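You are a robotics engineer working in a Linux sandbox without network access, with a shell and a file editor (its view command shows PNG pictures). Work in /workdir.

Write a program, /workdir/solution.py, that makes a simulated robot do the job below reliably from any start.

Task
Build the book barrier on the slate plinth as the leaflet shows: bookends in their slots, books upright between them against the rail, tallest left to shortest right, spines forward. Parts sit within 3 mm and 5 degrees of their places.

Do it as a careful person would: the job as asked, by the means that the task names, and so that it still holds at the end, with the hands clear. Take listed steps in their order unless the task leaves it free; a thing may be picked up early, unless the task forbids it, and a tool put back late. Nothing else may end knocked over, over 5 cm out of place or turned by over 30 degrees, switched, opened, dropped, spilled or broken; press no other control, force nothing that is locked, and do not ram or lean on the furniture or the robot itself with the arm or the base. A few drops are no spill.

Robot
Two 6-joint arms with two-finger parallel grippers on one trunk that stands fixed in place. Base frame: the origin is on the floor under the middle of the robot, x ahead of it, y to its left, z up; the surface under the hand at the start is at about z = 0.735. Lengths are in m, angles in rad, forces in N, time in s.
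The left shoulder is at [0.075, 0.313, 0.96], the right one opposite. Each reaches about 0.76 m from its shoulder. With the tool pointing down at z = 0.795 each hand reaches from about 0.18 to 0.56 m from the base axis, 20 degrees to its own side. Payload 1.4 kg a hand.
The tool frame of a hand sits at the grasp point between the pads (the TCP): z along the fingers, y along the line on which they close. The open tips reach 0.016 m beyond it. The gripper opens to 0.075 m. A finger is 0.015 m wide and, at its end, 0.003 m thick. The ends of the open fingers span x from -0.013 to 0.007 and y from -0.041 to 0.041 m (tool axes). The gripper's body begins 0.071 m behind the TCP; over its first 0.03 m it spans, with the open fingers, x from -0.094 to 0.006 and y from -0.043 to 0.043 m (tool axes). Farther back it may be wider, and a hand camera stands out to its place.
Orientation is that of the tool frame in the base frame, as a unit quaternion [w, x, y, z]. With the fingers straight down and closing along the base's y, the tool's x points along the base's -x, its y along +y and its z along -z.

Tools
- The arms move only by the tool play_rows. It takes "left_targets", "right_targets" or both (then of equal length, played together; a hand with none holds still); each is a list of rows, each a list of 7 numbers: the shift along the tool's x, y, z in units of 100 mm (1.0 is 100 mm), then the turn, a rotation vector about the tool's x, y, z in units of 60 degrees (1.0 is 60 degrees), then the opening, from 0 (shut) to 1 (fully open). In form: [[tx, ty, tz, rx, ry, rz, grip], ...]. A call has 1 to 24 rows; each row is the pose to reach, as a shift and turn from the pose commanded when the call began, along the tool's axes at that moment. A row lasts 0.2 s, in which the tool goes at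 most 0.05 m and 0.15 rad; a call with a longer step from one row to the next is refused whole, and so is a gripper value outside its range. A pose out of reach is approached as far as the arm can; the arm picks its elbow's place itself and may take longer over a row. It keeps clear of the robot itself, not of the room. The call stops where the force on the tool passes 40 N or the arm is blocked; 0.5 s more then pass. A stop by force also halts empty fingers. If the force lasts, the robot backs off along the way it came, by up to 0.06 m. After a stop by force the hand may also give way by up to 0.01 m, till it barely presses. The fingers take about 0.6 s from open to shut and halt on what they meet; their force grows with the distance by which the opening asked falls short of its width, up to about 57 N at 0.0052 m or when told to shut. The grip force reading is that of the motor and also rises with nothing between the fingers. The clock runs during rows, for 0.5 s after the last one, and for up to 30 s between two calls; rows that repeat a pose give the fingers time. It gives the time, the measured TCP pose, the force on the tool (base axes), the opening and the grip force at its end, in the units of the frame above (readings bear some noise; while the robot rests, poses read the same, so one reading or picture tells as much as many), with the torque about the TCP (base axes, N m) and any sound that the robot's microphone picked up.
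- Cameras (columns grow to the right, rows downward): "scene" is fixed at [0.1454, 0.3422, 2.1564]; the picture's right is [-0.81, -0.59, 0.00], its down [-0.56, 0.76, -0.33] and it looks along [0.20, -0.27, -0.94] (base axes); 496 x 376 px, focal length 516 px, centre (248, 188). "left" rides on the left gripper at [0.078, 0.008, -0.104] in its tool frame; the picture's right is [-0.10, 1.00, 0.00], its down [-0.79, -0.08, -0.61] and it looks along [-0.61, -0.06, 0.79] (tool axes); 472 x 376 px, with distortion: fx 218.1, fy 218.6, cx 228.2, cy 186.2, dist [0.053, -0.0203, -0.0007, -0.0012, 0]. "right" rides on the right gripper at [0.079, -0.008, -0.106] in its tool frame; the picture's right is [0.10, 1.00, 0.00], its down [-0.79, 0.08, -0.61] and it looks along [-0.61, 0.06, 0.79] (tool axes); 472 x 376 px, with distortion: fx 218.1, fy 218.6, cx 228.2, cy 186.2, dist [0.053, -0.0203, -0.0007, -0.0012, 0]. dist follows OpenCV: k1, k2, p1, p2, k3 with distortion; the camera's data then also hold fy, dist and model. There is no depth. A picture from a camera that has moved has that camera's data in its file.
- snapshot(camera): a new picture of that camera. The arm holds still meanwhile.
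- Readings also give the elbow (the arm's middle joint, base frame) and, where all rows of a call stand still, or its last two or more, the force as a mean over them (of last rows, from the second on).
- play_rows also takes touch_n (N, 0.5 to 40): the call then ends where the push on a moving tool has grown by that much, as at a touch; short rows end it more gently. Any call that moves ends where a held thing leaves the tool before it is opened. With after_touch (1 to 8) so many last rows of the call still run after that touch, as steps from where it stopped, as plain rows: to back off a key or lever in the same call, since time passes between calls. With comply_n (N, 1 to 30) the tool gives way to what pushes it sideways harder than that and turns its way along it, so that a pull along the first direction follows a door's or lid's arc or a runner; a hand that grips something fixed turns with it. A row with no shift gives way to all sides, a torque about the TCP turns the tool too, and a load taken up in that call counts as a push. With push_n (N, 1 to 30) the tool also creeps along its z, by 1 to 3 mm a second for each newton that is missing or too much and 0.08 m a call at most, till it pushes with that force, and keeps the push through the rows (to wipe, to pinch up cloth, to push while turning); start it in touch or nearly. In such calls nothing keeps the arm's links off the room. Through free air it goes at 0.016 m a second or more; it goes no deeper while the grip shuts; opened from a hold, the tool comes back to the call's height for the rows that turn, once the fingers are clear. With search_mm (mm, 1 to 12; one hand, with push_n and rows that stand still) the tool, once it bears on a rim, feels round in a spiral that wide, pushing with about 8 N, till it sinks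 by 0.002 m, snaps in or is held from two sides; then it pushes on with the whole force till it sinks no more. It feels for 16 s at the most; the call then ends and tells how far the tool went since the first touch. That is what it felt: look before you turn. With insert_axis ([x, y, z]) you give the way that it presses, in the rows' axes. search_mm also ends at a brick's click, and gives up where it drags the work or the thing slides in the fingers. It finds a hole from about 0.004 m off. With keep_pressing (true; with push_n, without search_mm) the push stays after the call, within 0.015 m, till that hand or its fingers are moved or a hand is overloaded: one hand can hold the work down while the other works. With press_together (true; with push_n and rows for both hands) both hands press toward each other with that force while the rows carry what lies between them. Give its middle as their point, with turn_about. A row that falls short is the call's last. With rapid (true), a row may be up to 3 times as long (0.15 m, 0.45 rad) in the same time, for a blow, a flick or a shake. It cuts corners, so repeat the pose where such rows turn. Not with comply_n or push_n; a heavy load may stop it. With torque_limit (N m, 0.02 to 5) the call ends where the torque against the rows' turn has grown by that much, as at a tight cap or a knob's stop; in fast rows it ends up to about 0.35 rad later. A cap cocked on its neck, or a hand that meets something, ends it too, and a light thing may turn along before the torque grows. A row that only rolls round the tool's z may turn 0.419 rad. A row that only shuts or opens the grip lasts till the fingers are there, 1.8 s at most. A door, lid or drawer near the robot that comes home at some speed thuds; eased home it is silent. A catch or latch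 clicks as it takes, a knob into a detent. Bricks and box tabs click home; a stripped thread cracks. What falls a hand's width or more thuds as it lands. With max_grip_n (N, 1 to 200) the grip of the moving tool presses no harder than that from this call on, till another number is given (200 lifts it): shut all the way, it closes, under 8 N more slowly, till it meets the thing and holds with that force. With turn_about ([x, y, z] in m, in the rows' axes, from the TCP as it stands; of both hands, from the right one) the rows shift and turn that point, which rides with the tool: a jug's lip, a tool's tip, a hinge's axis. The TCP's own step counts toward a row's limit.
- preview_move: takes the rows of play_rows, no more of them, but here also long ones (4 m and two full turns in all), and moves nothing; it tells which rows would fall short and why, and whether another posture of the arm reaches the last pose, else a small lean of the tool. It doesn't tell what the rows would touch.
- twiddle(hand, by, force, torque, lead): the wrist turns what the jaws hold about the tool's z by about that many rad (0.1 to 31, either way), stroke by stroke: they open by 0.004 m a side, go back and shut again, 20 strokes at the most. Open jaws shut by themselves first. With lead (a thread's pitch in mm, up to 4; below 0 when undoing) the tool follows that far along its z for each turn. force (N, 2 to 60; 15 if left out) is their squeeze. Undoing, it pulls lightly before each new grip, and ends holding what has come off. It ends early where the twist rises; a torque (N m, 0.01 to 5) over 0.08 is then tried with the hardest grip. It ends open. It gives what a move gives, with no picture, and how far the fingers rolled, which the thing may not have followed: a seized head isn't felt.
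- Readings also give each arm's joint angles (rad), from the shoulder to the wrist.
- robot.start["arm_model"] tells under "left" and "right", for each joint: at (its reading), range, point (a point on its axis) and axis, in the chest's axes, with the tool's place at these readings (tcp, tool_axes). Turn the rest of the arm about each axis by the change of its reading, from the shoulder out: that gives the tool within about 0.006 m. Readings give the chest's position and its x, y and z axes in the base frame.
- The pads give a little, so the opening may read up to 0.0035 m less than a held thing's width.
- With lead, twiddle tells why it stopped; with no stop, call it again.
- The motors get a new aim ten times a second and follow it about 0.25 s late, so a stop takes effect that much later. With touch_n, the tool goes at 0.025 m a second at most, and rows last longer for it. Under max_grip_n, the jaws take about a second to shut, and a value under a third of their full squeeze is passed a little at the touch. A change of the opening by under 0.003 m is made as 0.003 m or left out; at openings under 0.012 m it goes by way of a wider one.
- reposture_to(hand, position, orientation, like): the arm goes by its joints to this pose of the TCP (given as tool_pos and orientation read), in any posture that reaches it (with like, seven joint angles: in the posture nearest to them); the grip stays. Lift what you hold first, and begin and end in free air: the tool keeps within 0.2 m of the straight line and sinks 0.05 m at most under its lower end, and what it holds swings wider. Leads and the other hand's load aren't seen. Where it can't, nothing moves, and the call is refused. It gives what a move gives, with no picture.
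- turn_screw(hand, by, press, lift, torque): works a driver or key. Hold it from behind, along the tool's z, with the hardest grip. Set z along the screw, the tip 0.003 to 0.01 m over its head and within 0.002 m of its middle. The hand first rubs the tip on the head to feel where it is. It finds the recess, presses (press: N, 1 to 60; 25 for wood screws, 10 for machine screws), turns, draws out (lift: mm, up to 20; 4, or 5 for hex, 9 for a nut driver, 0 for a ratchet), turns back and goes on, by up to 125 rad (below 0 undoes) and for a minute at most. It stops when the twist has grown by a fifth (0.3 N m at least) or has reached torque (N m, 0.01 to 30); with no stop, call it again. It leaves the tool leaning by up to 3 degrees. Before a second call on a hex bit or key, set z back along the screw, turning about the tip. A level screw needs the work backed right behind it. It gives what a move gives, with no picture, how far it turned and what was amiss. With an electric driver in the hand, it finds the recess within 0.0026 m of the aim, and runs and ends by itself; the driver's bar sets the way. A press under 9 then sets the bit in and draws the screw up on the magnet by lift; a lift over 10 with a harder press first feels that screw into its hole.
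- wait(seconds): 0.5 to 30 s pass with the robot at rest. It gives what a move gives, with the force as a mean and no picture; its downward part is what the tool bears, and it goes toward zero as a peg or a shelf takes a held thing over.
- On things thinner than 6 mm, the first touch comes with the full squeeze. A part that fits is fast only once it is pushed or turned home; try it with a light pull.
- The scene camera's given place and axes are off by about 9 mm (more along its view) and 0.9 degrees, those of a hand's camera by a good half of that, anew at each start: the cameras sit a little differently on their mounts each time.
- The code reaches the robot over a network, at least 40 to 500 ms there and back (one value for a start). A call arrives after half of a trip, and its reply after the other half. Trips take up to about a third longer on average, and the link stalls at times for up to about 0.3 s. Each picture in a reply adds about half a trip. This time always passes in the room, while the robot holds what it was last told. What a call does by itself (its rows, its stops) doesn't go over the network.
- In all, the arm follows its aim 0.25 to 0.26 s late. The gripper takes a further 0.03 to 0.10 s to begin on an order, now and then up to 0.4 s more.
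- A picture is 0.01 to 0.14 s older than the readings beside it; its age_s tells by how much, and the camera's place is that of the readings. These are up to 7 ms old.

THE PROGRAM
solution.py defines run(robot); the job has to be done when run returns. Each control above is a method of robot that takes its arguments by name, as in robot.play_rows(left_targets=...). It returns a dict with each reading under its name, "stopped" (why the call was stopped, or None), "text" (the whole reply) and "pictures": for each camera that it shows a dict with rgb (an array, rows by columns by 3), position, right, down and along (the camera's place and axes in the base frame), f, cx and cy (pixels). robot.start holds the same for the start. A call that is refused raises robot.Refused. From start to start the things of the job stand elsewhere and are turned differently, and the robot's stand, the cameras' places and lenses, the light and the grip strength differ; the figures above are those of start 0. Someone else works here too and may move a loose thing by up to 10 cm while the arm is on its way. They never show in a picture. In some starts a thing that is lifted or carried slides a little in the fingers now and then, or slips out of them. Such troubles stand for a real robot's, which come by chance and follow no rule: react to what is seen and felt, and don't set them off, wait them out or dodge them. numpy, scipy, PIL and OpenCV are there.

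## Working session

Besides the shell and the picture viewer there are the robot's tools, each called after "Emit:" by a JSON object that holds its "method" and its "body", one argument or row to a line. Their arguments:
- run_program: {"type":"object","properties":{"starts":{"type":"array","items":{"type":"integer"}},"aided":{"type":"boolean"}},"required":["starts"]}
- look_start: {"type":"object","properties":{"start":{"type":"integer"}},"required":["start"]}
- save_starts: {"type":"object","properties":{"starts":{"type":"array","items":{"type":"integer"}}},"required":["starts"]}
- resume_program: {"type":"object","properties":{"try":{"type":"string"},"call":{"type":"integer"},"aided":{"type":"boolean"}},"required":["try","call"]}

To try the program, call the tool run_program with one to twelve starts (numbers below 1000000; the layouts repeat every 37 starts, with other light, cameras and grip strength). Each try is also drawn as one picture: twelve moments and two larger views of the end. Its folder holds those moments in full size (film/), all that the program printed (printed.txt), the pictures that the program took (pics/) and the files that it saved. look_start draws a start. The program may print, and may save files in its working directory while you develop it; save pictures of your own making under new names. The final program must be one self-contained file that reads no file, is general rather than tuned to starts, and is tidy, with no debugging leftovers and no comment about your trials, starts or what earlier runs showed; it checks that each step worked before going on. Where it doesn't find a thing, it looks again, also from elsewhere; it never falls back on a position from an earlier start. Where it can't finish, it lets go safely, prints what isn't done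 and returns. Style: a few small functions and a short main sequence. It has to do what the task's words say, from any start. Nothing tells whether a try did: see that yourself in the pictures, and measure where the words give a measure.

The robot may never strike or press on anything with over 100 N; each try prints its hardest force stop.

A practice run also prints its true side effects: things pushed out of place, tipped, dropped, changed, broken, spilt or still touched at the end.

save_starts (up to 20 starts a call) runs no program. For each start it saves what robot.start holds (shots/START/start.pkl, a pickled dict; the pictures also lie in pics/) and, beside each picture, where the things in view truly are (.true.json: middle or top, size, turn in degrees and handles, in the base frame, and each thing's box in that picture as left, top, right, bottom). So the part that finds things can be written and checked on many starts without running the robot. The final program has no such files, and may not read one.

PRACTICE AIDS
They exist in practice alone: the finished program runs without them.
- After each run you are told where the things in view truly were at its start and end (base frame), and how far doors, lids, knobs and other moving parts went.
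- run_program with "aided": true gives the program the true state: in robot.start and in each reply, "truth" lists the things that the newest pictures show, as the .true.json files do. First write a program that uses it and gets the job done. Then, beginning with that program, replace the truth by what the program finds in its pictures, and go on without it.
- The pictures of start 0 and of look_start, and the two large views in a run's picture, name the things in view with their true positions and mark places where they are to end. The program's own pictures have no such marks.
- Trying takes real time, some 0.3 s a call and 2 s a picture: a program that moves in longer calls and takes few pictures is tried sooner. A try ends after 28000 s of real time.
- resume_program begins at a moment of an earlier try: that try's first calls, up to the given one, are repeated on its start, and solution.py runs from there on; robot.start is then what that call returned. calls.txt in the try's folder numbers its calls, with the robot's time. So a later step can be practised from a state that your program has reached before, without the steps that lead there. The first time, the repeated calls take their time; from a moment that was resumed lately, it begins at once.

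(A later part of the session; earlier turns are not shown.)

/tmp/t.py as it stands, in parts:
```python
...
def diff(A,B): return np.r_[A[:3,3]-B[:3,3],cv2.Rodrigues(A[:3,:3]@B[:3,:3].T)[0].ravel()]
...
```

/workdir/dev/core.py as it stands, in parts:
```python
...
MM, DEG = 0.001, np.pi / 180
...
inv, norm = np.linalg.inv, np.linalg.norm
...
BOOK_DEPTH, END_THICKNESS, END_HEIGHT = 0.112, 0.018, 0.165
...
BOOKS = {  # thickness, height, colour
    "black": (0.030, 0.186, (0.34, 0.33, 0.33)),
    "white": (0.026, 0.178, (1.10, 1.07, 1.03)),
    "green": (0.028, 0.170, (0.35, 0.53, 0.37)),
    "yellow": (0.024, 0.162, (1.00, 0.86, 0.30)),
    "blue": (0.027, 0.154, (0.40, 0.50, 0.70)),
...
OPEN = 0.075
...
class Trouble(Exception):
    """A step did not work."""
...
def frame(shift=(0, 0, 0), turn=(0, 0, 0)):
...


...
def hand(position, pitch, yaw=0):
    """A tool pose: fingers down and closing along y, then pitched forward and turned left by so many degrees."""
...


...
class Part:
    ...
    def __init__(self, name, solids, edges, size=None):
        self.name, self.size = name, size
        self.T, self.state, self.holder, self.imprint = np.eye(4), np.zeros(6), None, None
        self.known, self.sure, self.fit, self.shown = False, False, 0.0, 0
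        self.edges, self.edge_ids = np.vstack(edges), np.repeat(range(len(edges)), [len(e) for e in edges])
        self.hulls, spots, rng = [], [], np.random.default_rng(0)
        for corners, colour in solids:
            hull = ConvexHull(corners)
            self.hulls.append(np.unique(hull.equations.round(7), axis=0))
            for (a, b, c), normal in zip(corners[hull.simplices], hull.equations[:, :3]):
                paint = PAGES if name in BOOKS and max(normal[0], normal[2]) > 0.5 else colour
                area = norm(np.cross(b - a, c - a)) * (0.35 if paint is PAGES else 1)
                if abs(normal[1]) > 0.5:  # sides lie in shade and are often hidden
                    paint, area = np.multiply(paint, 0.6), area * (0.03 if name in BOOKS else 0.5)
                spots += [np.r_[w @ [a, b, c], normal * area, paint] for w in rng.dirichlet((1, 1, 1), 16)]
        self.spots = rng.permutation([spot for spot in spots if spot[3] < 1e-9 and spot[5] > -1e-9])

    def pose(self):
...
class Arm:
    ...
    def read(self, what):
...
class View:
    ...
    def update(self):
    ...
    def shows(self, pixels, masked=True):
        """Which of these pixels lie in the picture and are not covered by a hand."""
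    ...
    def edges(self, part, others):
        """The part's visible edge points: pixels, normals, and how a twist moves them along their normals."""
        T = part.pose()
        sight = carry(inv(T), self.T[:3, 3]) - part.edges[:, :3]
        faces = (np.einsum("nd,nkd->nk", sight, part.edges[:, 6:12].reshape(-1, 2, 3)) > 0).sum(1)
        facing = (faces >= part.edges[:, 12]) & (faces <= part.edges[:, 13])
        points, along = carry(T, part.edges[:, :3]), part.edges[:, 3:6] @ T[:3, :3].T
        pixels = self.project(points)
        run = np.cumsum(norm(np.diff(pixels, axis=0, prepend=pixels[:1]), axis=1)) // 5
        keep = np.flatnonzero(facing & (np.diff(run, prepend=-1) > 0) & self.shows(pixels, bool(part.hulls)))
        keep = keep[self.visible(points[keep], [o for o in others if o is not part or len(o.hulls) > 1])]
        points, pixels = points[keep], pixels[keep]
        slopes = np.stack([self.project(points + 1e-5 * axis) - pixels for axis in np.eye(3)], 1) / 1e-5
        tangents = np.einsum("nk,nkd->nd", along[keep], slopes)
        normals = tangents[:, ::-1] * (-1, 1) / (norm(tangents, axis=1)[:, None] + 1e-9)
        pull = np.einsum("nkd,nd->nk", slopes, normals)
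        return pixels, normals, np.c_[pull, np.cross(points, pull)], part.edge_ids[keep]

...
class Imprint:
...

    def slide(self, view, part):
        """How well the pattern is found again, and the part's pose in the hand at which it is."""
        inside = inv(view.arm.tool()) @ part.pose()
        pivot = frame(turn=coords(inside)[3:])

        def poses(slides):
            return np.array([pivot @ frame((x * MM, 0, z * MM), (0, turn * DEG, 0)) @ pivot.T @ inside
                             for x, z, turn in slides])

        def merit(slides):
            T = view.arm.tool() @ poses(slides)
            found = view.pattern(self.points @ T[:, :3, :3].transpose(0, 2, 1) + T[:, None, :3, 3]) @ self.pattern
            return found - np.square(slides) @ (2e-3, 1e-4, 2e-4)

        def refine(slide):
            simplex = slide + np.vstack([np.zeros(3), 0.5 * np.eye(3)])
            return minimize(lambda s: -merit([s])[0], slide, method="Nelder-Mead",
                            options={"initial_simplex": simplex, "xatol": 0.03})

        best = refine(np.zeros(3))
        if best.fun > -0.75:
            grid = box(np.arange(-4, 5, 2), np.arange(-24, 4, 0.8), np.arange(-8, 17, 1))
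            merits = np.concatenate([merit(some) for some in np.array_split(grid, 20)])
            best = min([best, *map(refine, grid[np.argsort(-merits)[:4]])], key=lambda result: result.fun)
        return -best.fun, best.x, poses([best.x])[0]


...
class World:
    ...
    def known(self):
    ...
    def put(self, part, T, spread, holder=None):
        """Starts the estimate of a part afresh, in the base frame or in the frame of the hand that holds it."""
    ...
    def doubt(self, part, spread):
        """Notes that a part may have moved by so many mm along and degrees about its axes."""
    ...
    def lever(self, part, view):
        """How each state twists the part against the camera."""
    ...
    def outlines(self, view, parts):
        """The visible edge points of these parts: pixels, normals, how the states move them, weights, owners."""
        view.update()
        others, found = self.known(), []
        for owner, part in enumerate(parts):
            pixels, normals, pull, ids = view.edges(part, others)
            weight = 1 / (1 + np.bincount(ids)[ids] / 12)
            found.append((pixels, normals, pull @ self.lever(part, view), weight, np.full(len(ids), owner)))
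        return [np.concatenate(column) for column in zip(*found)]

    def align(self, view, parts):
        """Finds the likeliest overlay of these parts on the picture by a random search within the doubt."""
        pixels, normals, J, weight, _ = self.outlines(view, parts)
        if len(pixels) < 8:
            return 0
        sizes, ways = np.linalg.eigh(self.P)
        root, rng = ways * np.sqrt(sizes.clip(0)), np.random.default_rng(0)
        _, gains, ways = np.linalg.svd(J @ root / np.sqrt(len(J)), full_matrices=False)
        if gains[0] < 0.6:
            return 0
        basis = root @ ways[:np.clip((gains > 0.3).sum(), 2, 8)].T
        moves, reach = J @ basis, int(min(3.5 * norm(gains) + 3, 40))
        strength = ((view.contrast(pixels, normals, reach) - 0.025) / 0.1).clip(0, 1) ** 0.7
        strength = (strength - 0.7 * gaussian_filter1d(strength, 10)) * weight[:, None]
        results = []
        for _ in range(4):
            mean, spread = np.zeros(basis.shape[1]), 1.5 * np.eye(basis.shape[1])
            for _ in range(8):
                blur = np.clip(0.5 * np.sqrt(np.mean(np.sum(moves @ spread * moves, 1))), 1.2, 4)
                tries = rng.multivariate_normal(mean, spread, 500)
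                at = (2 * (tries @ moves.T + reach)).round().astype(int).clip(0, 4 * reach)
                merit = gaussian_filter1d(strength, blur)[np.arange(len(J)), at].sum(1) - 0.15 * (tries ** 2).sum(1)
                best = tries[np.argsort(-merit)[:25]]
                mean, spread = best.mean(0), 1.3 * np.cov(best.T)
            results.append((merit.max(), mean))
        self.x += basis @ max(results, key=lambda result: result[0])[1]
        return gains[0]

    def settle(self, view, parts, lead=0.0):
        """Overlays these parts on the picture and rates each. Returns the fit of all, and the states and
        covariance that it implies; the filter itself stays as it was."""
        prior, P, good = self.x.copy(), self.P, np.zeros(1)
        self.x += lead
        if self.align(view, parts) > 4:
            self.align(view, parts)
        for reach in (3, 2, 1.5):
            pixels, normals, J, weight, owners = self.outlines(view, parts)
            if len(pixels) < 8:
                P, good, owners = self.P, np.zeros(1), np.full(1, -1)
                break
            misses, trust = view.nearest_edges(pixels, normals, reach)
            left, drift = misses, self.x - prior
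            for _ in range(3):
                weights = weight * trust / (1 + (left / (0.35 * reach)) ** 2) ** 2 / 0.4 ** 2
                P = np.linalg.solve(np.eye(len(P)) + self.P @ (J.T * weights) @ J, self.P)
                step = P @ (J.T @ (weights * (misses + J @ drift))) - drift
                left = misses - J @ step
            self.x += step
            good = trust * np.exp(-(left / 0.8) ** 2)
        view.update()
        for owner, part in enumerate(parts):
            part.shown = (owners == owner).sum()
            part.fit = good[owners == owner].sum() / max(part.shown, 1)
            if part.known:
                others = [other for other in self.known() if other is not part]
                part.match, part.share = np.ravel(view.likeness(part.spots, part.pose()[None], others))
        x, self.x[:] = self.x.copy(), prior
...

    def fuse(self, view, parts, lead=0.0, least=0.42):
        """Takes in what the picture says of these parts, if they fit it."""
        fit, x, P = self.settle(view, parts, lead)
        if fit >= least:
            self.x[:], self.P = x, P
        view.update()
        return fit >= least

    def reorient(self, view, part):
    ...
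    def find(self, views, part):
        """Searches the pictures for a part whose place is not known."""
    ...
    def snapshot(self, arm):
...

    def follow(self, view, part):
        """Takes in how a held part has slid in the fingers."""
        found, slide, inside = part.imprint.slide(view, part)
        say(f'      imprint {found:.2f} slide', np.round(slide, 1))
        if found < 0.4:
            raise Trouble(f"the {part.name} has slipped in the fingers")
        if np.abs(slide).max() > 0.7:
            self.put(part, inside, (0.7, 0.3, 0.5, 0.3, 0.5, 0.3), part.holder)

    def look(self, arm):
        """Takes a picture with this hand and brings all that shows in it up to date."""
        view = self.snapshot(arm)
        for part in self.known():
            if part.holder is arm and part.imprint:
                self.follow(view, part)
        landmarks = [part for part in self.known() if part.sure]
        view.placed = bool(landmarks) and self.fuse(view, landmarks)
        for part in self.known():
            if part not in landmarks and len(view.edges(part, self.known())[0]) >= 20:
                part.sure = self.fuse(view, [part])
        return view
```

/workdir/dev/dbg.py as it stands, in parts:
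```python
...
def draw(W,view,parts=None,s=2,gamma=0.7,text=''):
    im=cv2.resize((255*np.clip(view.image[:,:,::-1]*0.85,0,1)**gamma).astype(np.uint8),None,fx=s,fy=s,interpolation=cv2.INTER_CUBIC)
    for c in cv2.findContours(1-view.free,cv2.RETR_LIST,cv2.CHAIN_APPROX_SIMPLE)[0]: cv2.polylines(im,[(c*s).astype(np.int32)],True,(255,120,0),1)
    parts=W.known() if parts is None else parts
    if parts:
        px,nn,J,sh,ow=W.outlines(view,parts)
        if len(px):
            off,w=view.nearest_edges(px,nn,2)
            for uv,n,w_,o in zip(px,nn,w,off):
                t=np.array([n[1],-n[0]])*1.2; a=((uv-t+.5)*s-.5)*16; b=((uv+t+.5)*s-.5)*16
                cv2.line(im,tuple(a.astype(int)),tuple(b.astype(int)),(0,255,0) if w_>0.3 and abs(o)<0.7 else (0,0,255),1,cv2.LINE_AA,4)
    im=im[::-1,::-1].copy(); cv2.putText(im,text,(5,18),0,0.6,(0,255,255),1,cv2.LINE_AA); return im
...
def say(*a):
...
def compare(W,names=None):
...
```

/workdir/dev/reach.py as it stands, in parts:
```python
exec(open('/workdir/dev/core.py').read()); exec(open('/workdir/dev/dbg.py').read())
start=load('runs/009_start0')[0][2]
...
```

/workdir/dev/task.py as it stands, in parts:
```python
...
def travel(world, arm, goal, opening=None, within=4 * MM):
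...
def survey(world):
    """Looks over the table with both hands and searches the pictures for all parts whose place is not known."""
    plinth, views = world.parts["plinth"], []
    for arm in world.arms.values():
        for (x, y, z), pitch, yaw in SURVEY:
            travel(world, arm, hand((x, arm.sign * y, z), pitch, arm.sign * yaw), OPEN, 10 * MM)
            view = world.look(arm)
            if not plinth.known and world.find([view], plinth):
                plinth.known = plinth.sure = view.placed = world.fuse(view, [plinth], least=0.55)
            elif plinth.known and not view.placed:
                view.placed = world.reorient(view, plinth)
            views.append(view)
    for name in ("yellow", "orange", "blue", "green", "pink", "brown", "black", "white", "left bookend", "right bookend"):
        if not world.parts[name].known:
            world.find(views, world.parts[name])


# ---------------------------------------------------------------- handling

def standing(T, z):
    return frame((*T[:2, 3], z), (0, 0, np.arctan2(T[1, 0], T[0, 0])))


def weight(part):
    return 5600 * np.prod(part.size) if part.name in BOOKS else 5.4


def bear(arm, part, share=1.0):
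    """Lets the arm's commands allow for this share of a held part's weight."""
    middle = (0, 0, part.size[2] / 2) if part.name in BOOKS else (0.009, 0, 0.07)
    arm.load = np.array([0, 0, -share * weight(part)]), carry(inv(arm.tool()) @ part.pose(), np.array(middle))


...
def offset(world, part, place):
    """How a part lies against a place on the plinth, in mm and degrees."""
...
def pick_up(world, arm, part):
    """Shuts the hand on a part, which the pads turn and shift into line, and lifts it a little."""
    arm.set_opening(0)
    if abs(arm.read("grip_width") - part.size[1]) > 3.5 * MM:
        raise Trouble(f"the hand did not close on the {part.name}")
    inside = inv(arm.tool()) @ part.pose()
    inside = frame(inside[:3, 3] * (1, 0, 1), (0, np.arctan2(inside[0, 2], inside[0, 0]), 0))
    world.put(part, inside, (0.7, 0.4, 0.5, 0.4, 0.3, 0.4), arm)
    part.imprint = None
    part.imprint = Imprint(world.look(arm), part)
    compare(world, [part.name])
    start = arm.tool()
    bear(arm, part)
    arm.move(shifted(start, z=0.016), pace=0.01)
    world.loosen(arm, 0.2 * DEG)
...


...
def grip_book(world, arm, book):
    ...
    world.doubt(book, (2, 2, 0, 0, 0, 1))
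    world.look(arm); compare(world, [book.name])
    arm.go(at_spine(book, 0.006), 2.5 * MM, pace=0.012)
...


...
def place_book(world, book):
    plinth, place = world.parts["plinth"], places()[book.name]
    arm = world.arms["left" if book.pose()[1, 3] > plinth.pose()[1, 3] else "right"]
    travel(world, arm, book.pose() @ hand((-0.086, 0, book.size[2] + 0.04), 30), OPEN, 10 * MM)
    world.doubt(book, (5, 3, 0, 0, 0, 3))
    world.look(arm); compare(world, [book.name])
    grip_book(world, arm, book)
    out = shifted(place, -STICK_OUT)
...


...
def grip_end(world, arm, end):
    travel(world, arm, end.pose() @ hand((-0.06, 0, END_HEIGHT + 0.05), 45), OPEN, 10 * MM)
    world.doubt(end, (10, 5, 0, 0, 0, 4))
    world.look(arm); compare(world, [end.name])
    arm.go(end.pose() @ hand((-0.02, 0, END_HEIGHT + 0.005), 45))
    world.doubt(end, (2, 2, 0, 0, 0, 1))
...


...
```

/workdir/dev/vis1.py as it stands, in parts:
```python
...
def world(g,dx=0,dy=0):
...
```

View /tmp/m.png

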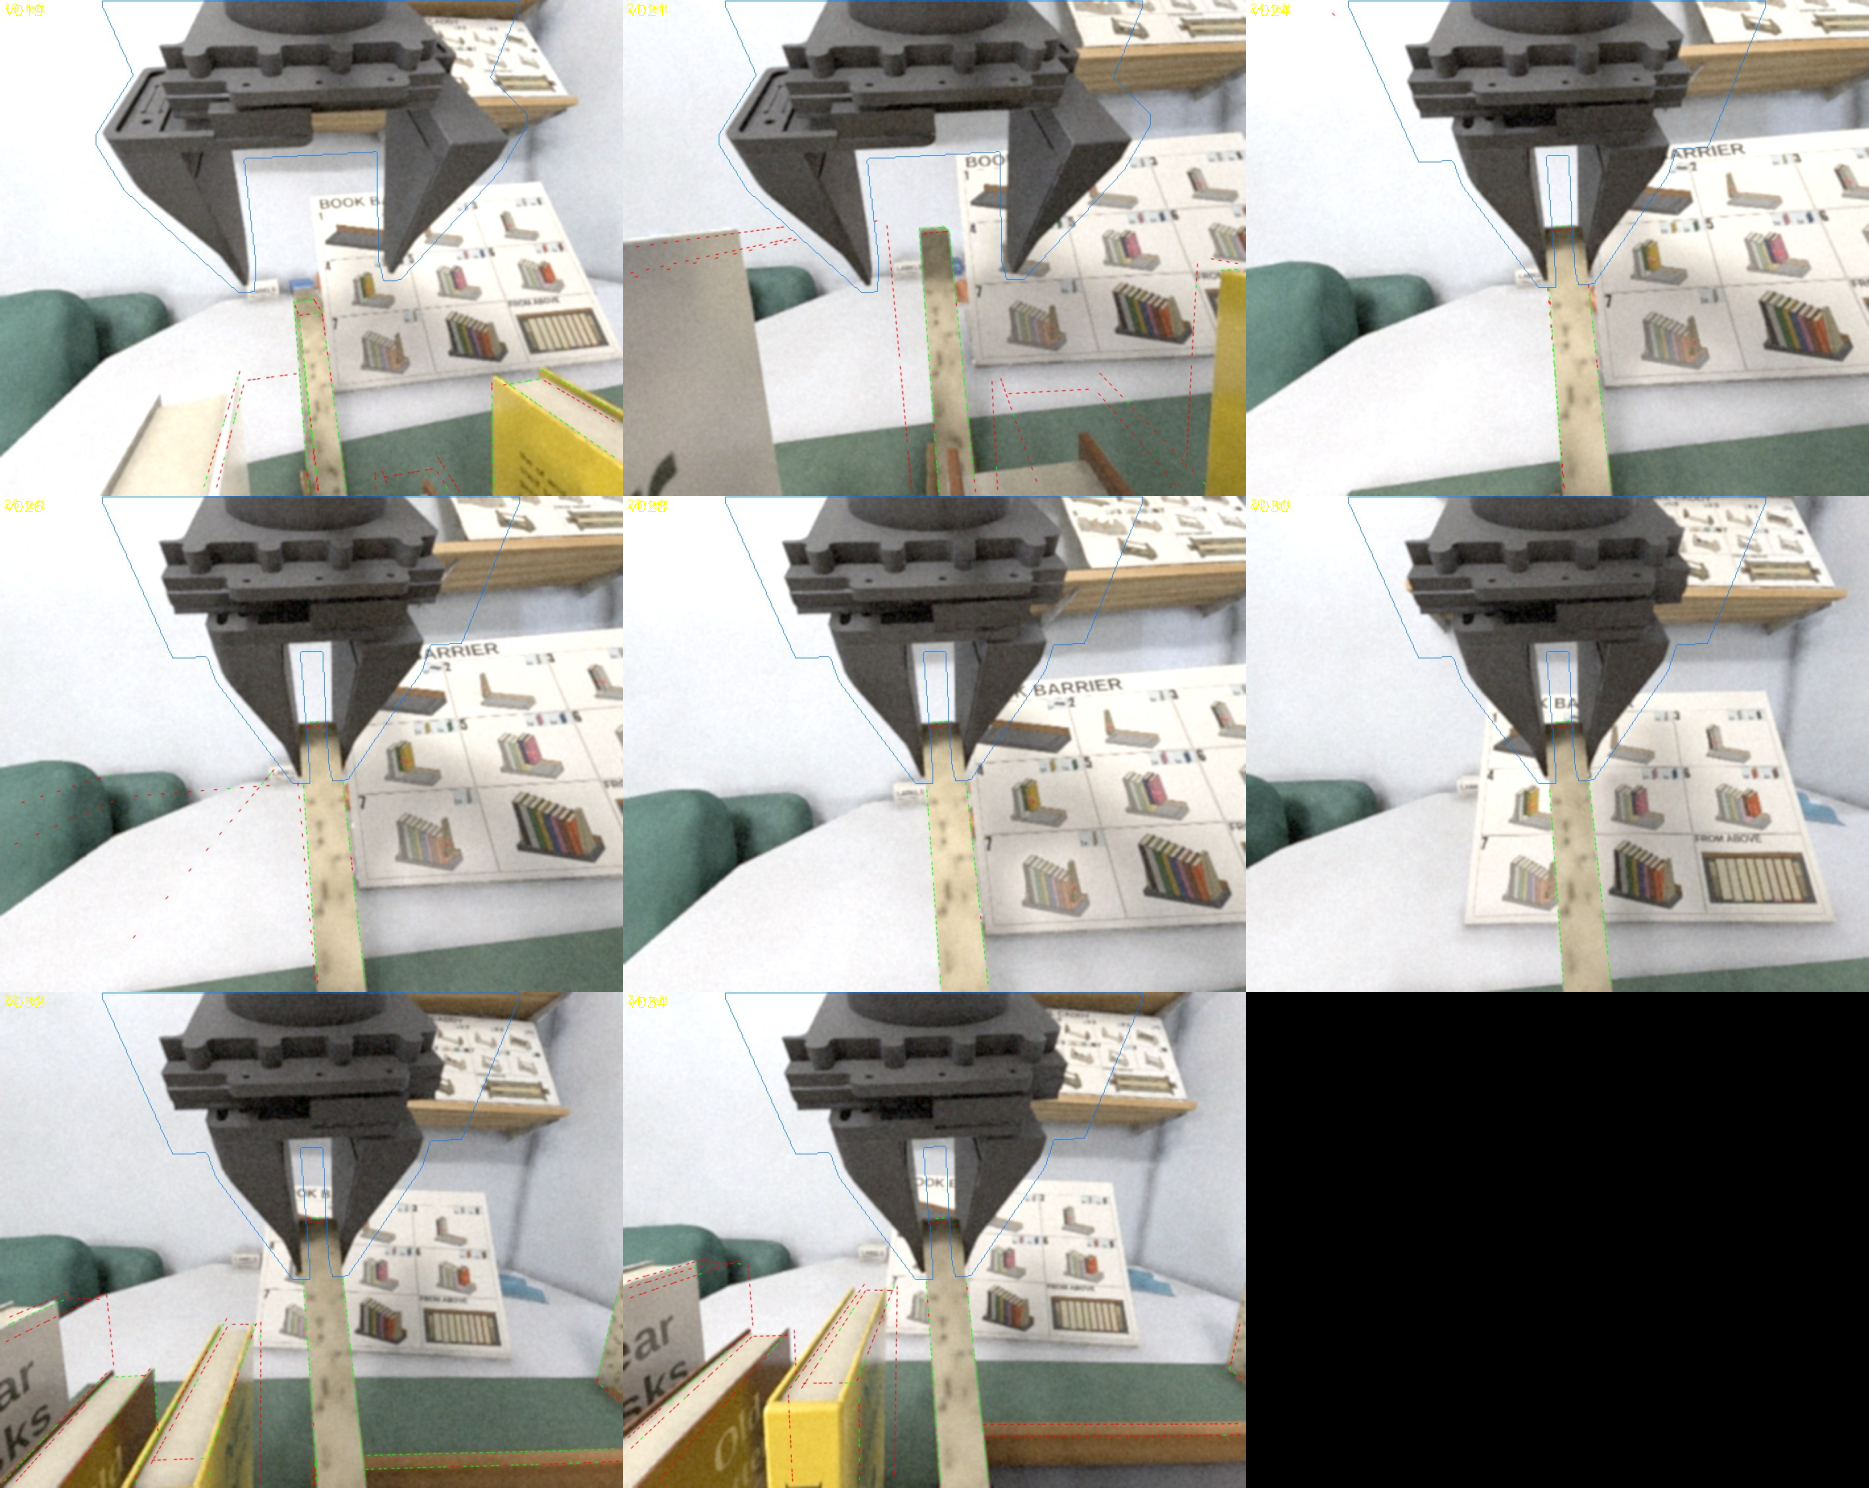

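```bash
cd /workdir && python - <<'E'
s=open('dev/core.py').read()
s=s.replace('''        keep = np.flatnonzero(facing & (np.diff(run, prepend=-1) > 0) & self.shows(pixels, bool(part.hulls)))
''','''        shown = self.shows(pixels, bool(part.hulls)) & (norm(sight, axis=1) > (0.085 if part.hulls else 0))
        keep = np.flatnonzero(facing & shown & (np.diff(run, prepend=-1) > 0))
''')
s=s.replace('''            found.append((pixels, normals, pull @ self.lever(part, view), weight, np.full(len(ids), owner)))
''','''            blur = np.hypot(1, 0.5 * MM * norm(pull[:, :3], axis=1) * bool(part.hulls))
            found.append((pixels, normals, pull @ self.lever(part, view), weight, blur, np.full(len(ids), owner)))
''')
s=s.replace('''pixels, normals, how the states move them, weights, owners."""''','''pixels, normals, how the states move them, weights,
        how far off they may be, and owners."""''')
s=s.replace("pixels, normals, J, weight, _ = self.outlines(view, parts)","pixels, normals, J, weight, _, _ = self.outlines(view, parts)")
s=s.replace("pixels, normals, J, weight, owners = self.outlines(view, parts)","pixels, normals, J, weight, blur, owners = self.outlines(view, parts)")
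s=s.replace("weights = weight * trust / (1 + (left / (0.35 * reach)) ** 2) ** 2 / 0.4 ** 2","weights = weight * trust / (1 + (left / (0.35 * reach * blur)) ** 2) ** 2 / (0.4 * blur) ** 2")
s=s.replace("good = trust * np.exp(-(left / 0.8) ** 2)","good = trust * np.exp(-(left / (0.8 * blur)) ** 2)")
old=s[s.index('    def follow(self'):]
new='''    def follow(self, view, part):
        """Takes in how a held part has slid in the fingers."""
        found, inside = part.imprint.find(view, part)
        if found < 0.4:
            raise Trouble(f"the {part.name} has slipped in the fingers")
        if inside is not None:
            self.put(part, inside, (0.7, 0.3, 0.5, 0.3, 0.5, 0.3), part.holder)

    def look(self, arm, target=None):
        """Takes a picture with this hand and brings all that shows well in it, and the target, up to date."""
        view = self.snapshot(arm)
        for part in self.known():
            if part.holder is arm:
                if part.imprint:
                    self.follow(view, part)
                self.fuse(view, [part])
            elif part.size:
                self.P[part.index, part.index] += np.square((0.1 * MM, 0.1 * MM, 0, 0, 0, 0.1 * DEG))
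        landmarks = [part for part in self.known() if part.sure]
        view.placed = bool(landmarks) and self.fuse(view, landmarks)
        for part in sorted(self.known(), key=lambda part: part is not target):
            if part is target:
                part.sure = part.sure or self.fuse(view, [part])
            elif view.placed and not (part.sure or part.holder) and len(view.edges(part, self.known())[0]) >= 70:
                part.sure = self.fuse(view, [part], least=0.55, likeness=0.3)
        return view
'''
s=s.replace(old,new)
s=s.replace('''    def fuse(self, view, parts, lead=0.0, least=0.42):
        """Takes in what the picture says of these parts, if they fit it."""
        fit, x, P = self.settle(view, parts, lead)
        if fit >= least:
            self.x[:], self.P = x, P
        view.update()
        return fit >= least
''','''    def fuse(self, view, parts, lead=0.0, least=0.42, likeness=0.0):
        """Takes in what the picture says of these parts, if their edges and colours fit it."""
        fit, x, P = self.settle(view, parts, lead)
        if fits := fit >= least and parts[0].match >= likeness:
            self.x[:], self.P = x, P
        view.update()
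        return fits
''')
s=s.replace("self.known, self.sure, self.fit, self.shown = False, False, 0.0, 0","self.known, self.sure, self.fit, self.match, self.shown = False, False, 0.0, 0.0, 0")
s=s.replace('''    def slide(self, view, part):
        """How well the pattern is found again, and the part's pose in the hand at which it is."""''','''    def find(self, view, part):
        """How well the pattern is found again, and the part's new pose in the hand if it has slid."""''')
s=s.replace('''        return -best.fun, best.x, poses([best.x])[0]''','''        say(f'      imprint {-best.fun:.2f} at rest {merit([np.zeros(3)])[0]:.2f} slide', np.round(best.x, 1))
        return -best.fun, poses([best.x])[0] if -best.fun > merit([np.zeros(3)])[0] + 0.06 else None''')
open('dev/core.py','w').write(s)
s=open('dev/dbg.py').read()
s=s.replace("px,nn,J,sh,ow=W.outlines","px,nn,J,sh,bl,ow=W.outlines").replace("abs(o)<0.7 else","abs(o)<0.8 else")
open('dev/dbg.py','w').write(s)

s=open('dev/task.py').read()
s=s.replace('''            world.find(views, world.parts[name])
''','''            world.find(views, world.parts[name])
    for name in ("brown", "yellow", "white", "blue", "black", "orange", "pink", "green"):
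        if not world.parts[name].sure:
            inspect(world, world.parts[name])


def nearer_arm(world, part):
    return world.arms["left" if part.pose()[1, 3] > world.parts["plinth"].pose()[1, 3] else "right"]


def inspect(world, part):
    """Looks at a part from close by and above."""
    arm = nearer_arm(world, part)
    view = hand((-0.086, 0, 0.225), 30) if part.name in BOOKS else hand((-0.06, 0, 0.215), 45)
    travel(world, arm, frame(part.pose()[:3, 3]) @ view, OPEN, 10 * MM)
    world.doubt(part, (5, 3, 0, 0, 0, 3))
    world.look(arm, part); compare(world)
''')
s=s.replace('''    arm = world.arms["left" if book.pose()[1, 3] > plinth.pose()[1, 3] else "right"]
    travel(world, arm, book.pose() @ hand((-0.086, 0, book.size[2] + 0.04), 30), OPEN, 10 * MM)
    world.doubt(book, (5, 3, 0, 0, 0, 3))
    world.look(arm); compare(world, [book.name])
''','''    arm = nearer_arm(world, book)
    inspect(world, book)
''')
s=s.replace('''    travel(world, arm, end.pose() @ hand((-0.06, 0, END_HEIGHT + 0.05), 45), OPEN, 10 * MM)
    world.doubt(end, (10, 5, 0, 0, 0, 4))
    world.look(arm); compare(world, [end.name])
''','''    inspect(world, end)
''')
s=s.replace("world.look(arm); compare(world, [book.name])","world.look(arm, book); compare(world, [book.name])").replace("world.look(arm); compare(world, [end.name])","world.look(arm, end); compare(world, [end.name])")
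s=s.replace("""    world.look(arm)
    say('   free'""","""    world.look(arm, book)
    say('   free'""").replace("""        world.look(arm)
        off = offset(world, book, place)
        side""","""        world.look(arm, book)
        off = offset(world, book, place)
        side""").replace("""    world.look(arm)
    say('   pushed'""","""    world.look(arm, book)
    say('   pushed'""").replace("""    world.look(arm)
    say('   seated'""","""    world.look(arm, end)
    say('   seated'""")
s=s.replace("    part.imprint = None\n    part.imprint = Imp","    part.imprint = None\n    part.imprint = Imp")
open('dev/task.py','w').write(s)
E
```

```text
(no output)
```

Emit:
{"method": "run_program", "body": {
  "starts": [0],
  "aided": true
}}

```text
start 0: the program ran to its end; ended at 191 s after 150 calls; force stops 0; side effects: none; picture: runs/016_start0/film.png
truly, at the start (base frame, m): granite bookend middle [0.6, 0.284, 0.826], turned -90.0 degrees; granite bookend middle [0.6, -0.256, 0.826], turned -90.0 degrees; black pocket book middle [0.437, -0.249, 0.837], turned -90.0 degrees; white pocket book middle [0.437, 0.338, 0.833], turned -90.0 degrees; green pocket book middle [0.437, -0.371, 0.829], turned -90.0 degrees; yellow pocket book middle [0.437, 0.216, 0.825], turned -90.0 degrees; blue pocket book middle [0.425, 0.399, 0.821], turned -90.0 degrees; pink pocket book middle [0.425, -0.31, 0.817], turned -90.0 degrees; brown pocket book middle [0.425, 0.277, 0.813], turned -90.0 degrees; orange pocket book middle [0.425, -0.188, 0.809], turned -90.0 degrees
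truly, at the end (base frame, m): granite bookend middle [0.425, 0.134, 0.837], turned -90.0 degrees; granite bookend middle [0.6, -0.256, 0.826], turned -90.0 degrees; black pocket book middle [0.428, 0.107, 0.861], turned -90.0 degrees; white pocket book middle [0.428, 0.079, 0.857], turned -90.0 degrees; green pocket book middle [0.437, -0.371, 0.829], turned -90.0 degrees; yellow pocket book middle [0.437, 0.216, 0.825], turned -90.0 degrees; blue pocket book middle [0.425, 0.399, 0.821], turned -90.0 degrees; pink pocket book middle [0.425, -0.31, 0.817], turned -90.0 degrees; brown pocket book middle [0.425, 0.277, 0.813], turned -90.0 degrees; orange pocket book middle [0.425, -0.188, 0.809], turned -90.0 degrees
truly, parts that move: brown shipping box left bottom flap turns from 90 (shut) to 0 (open) degrees: 0 at the start, 0 to 0 on the way, 0 at the end
```

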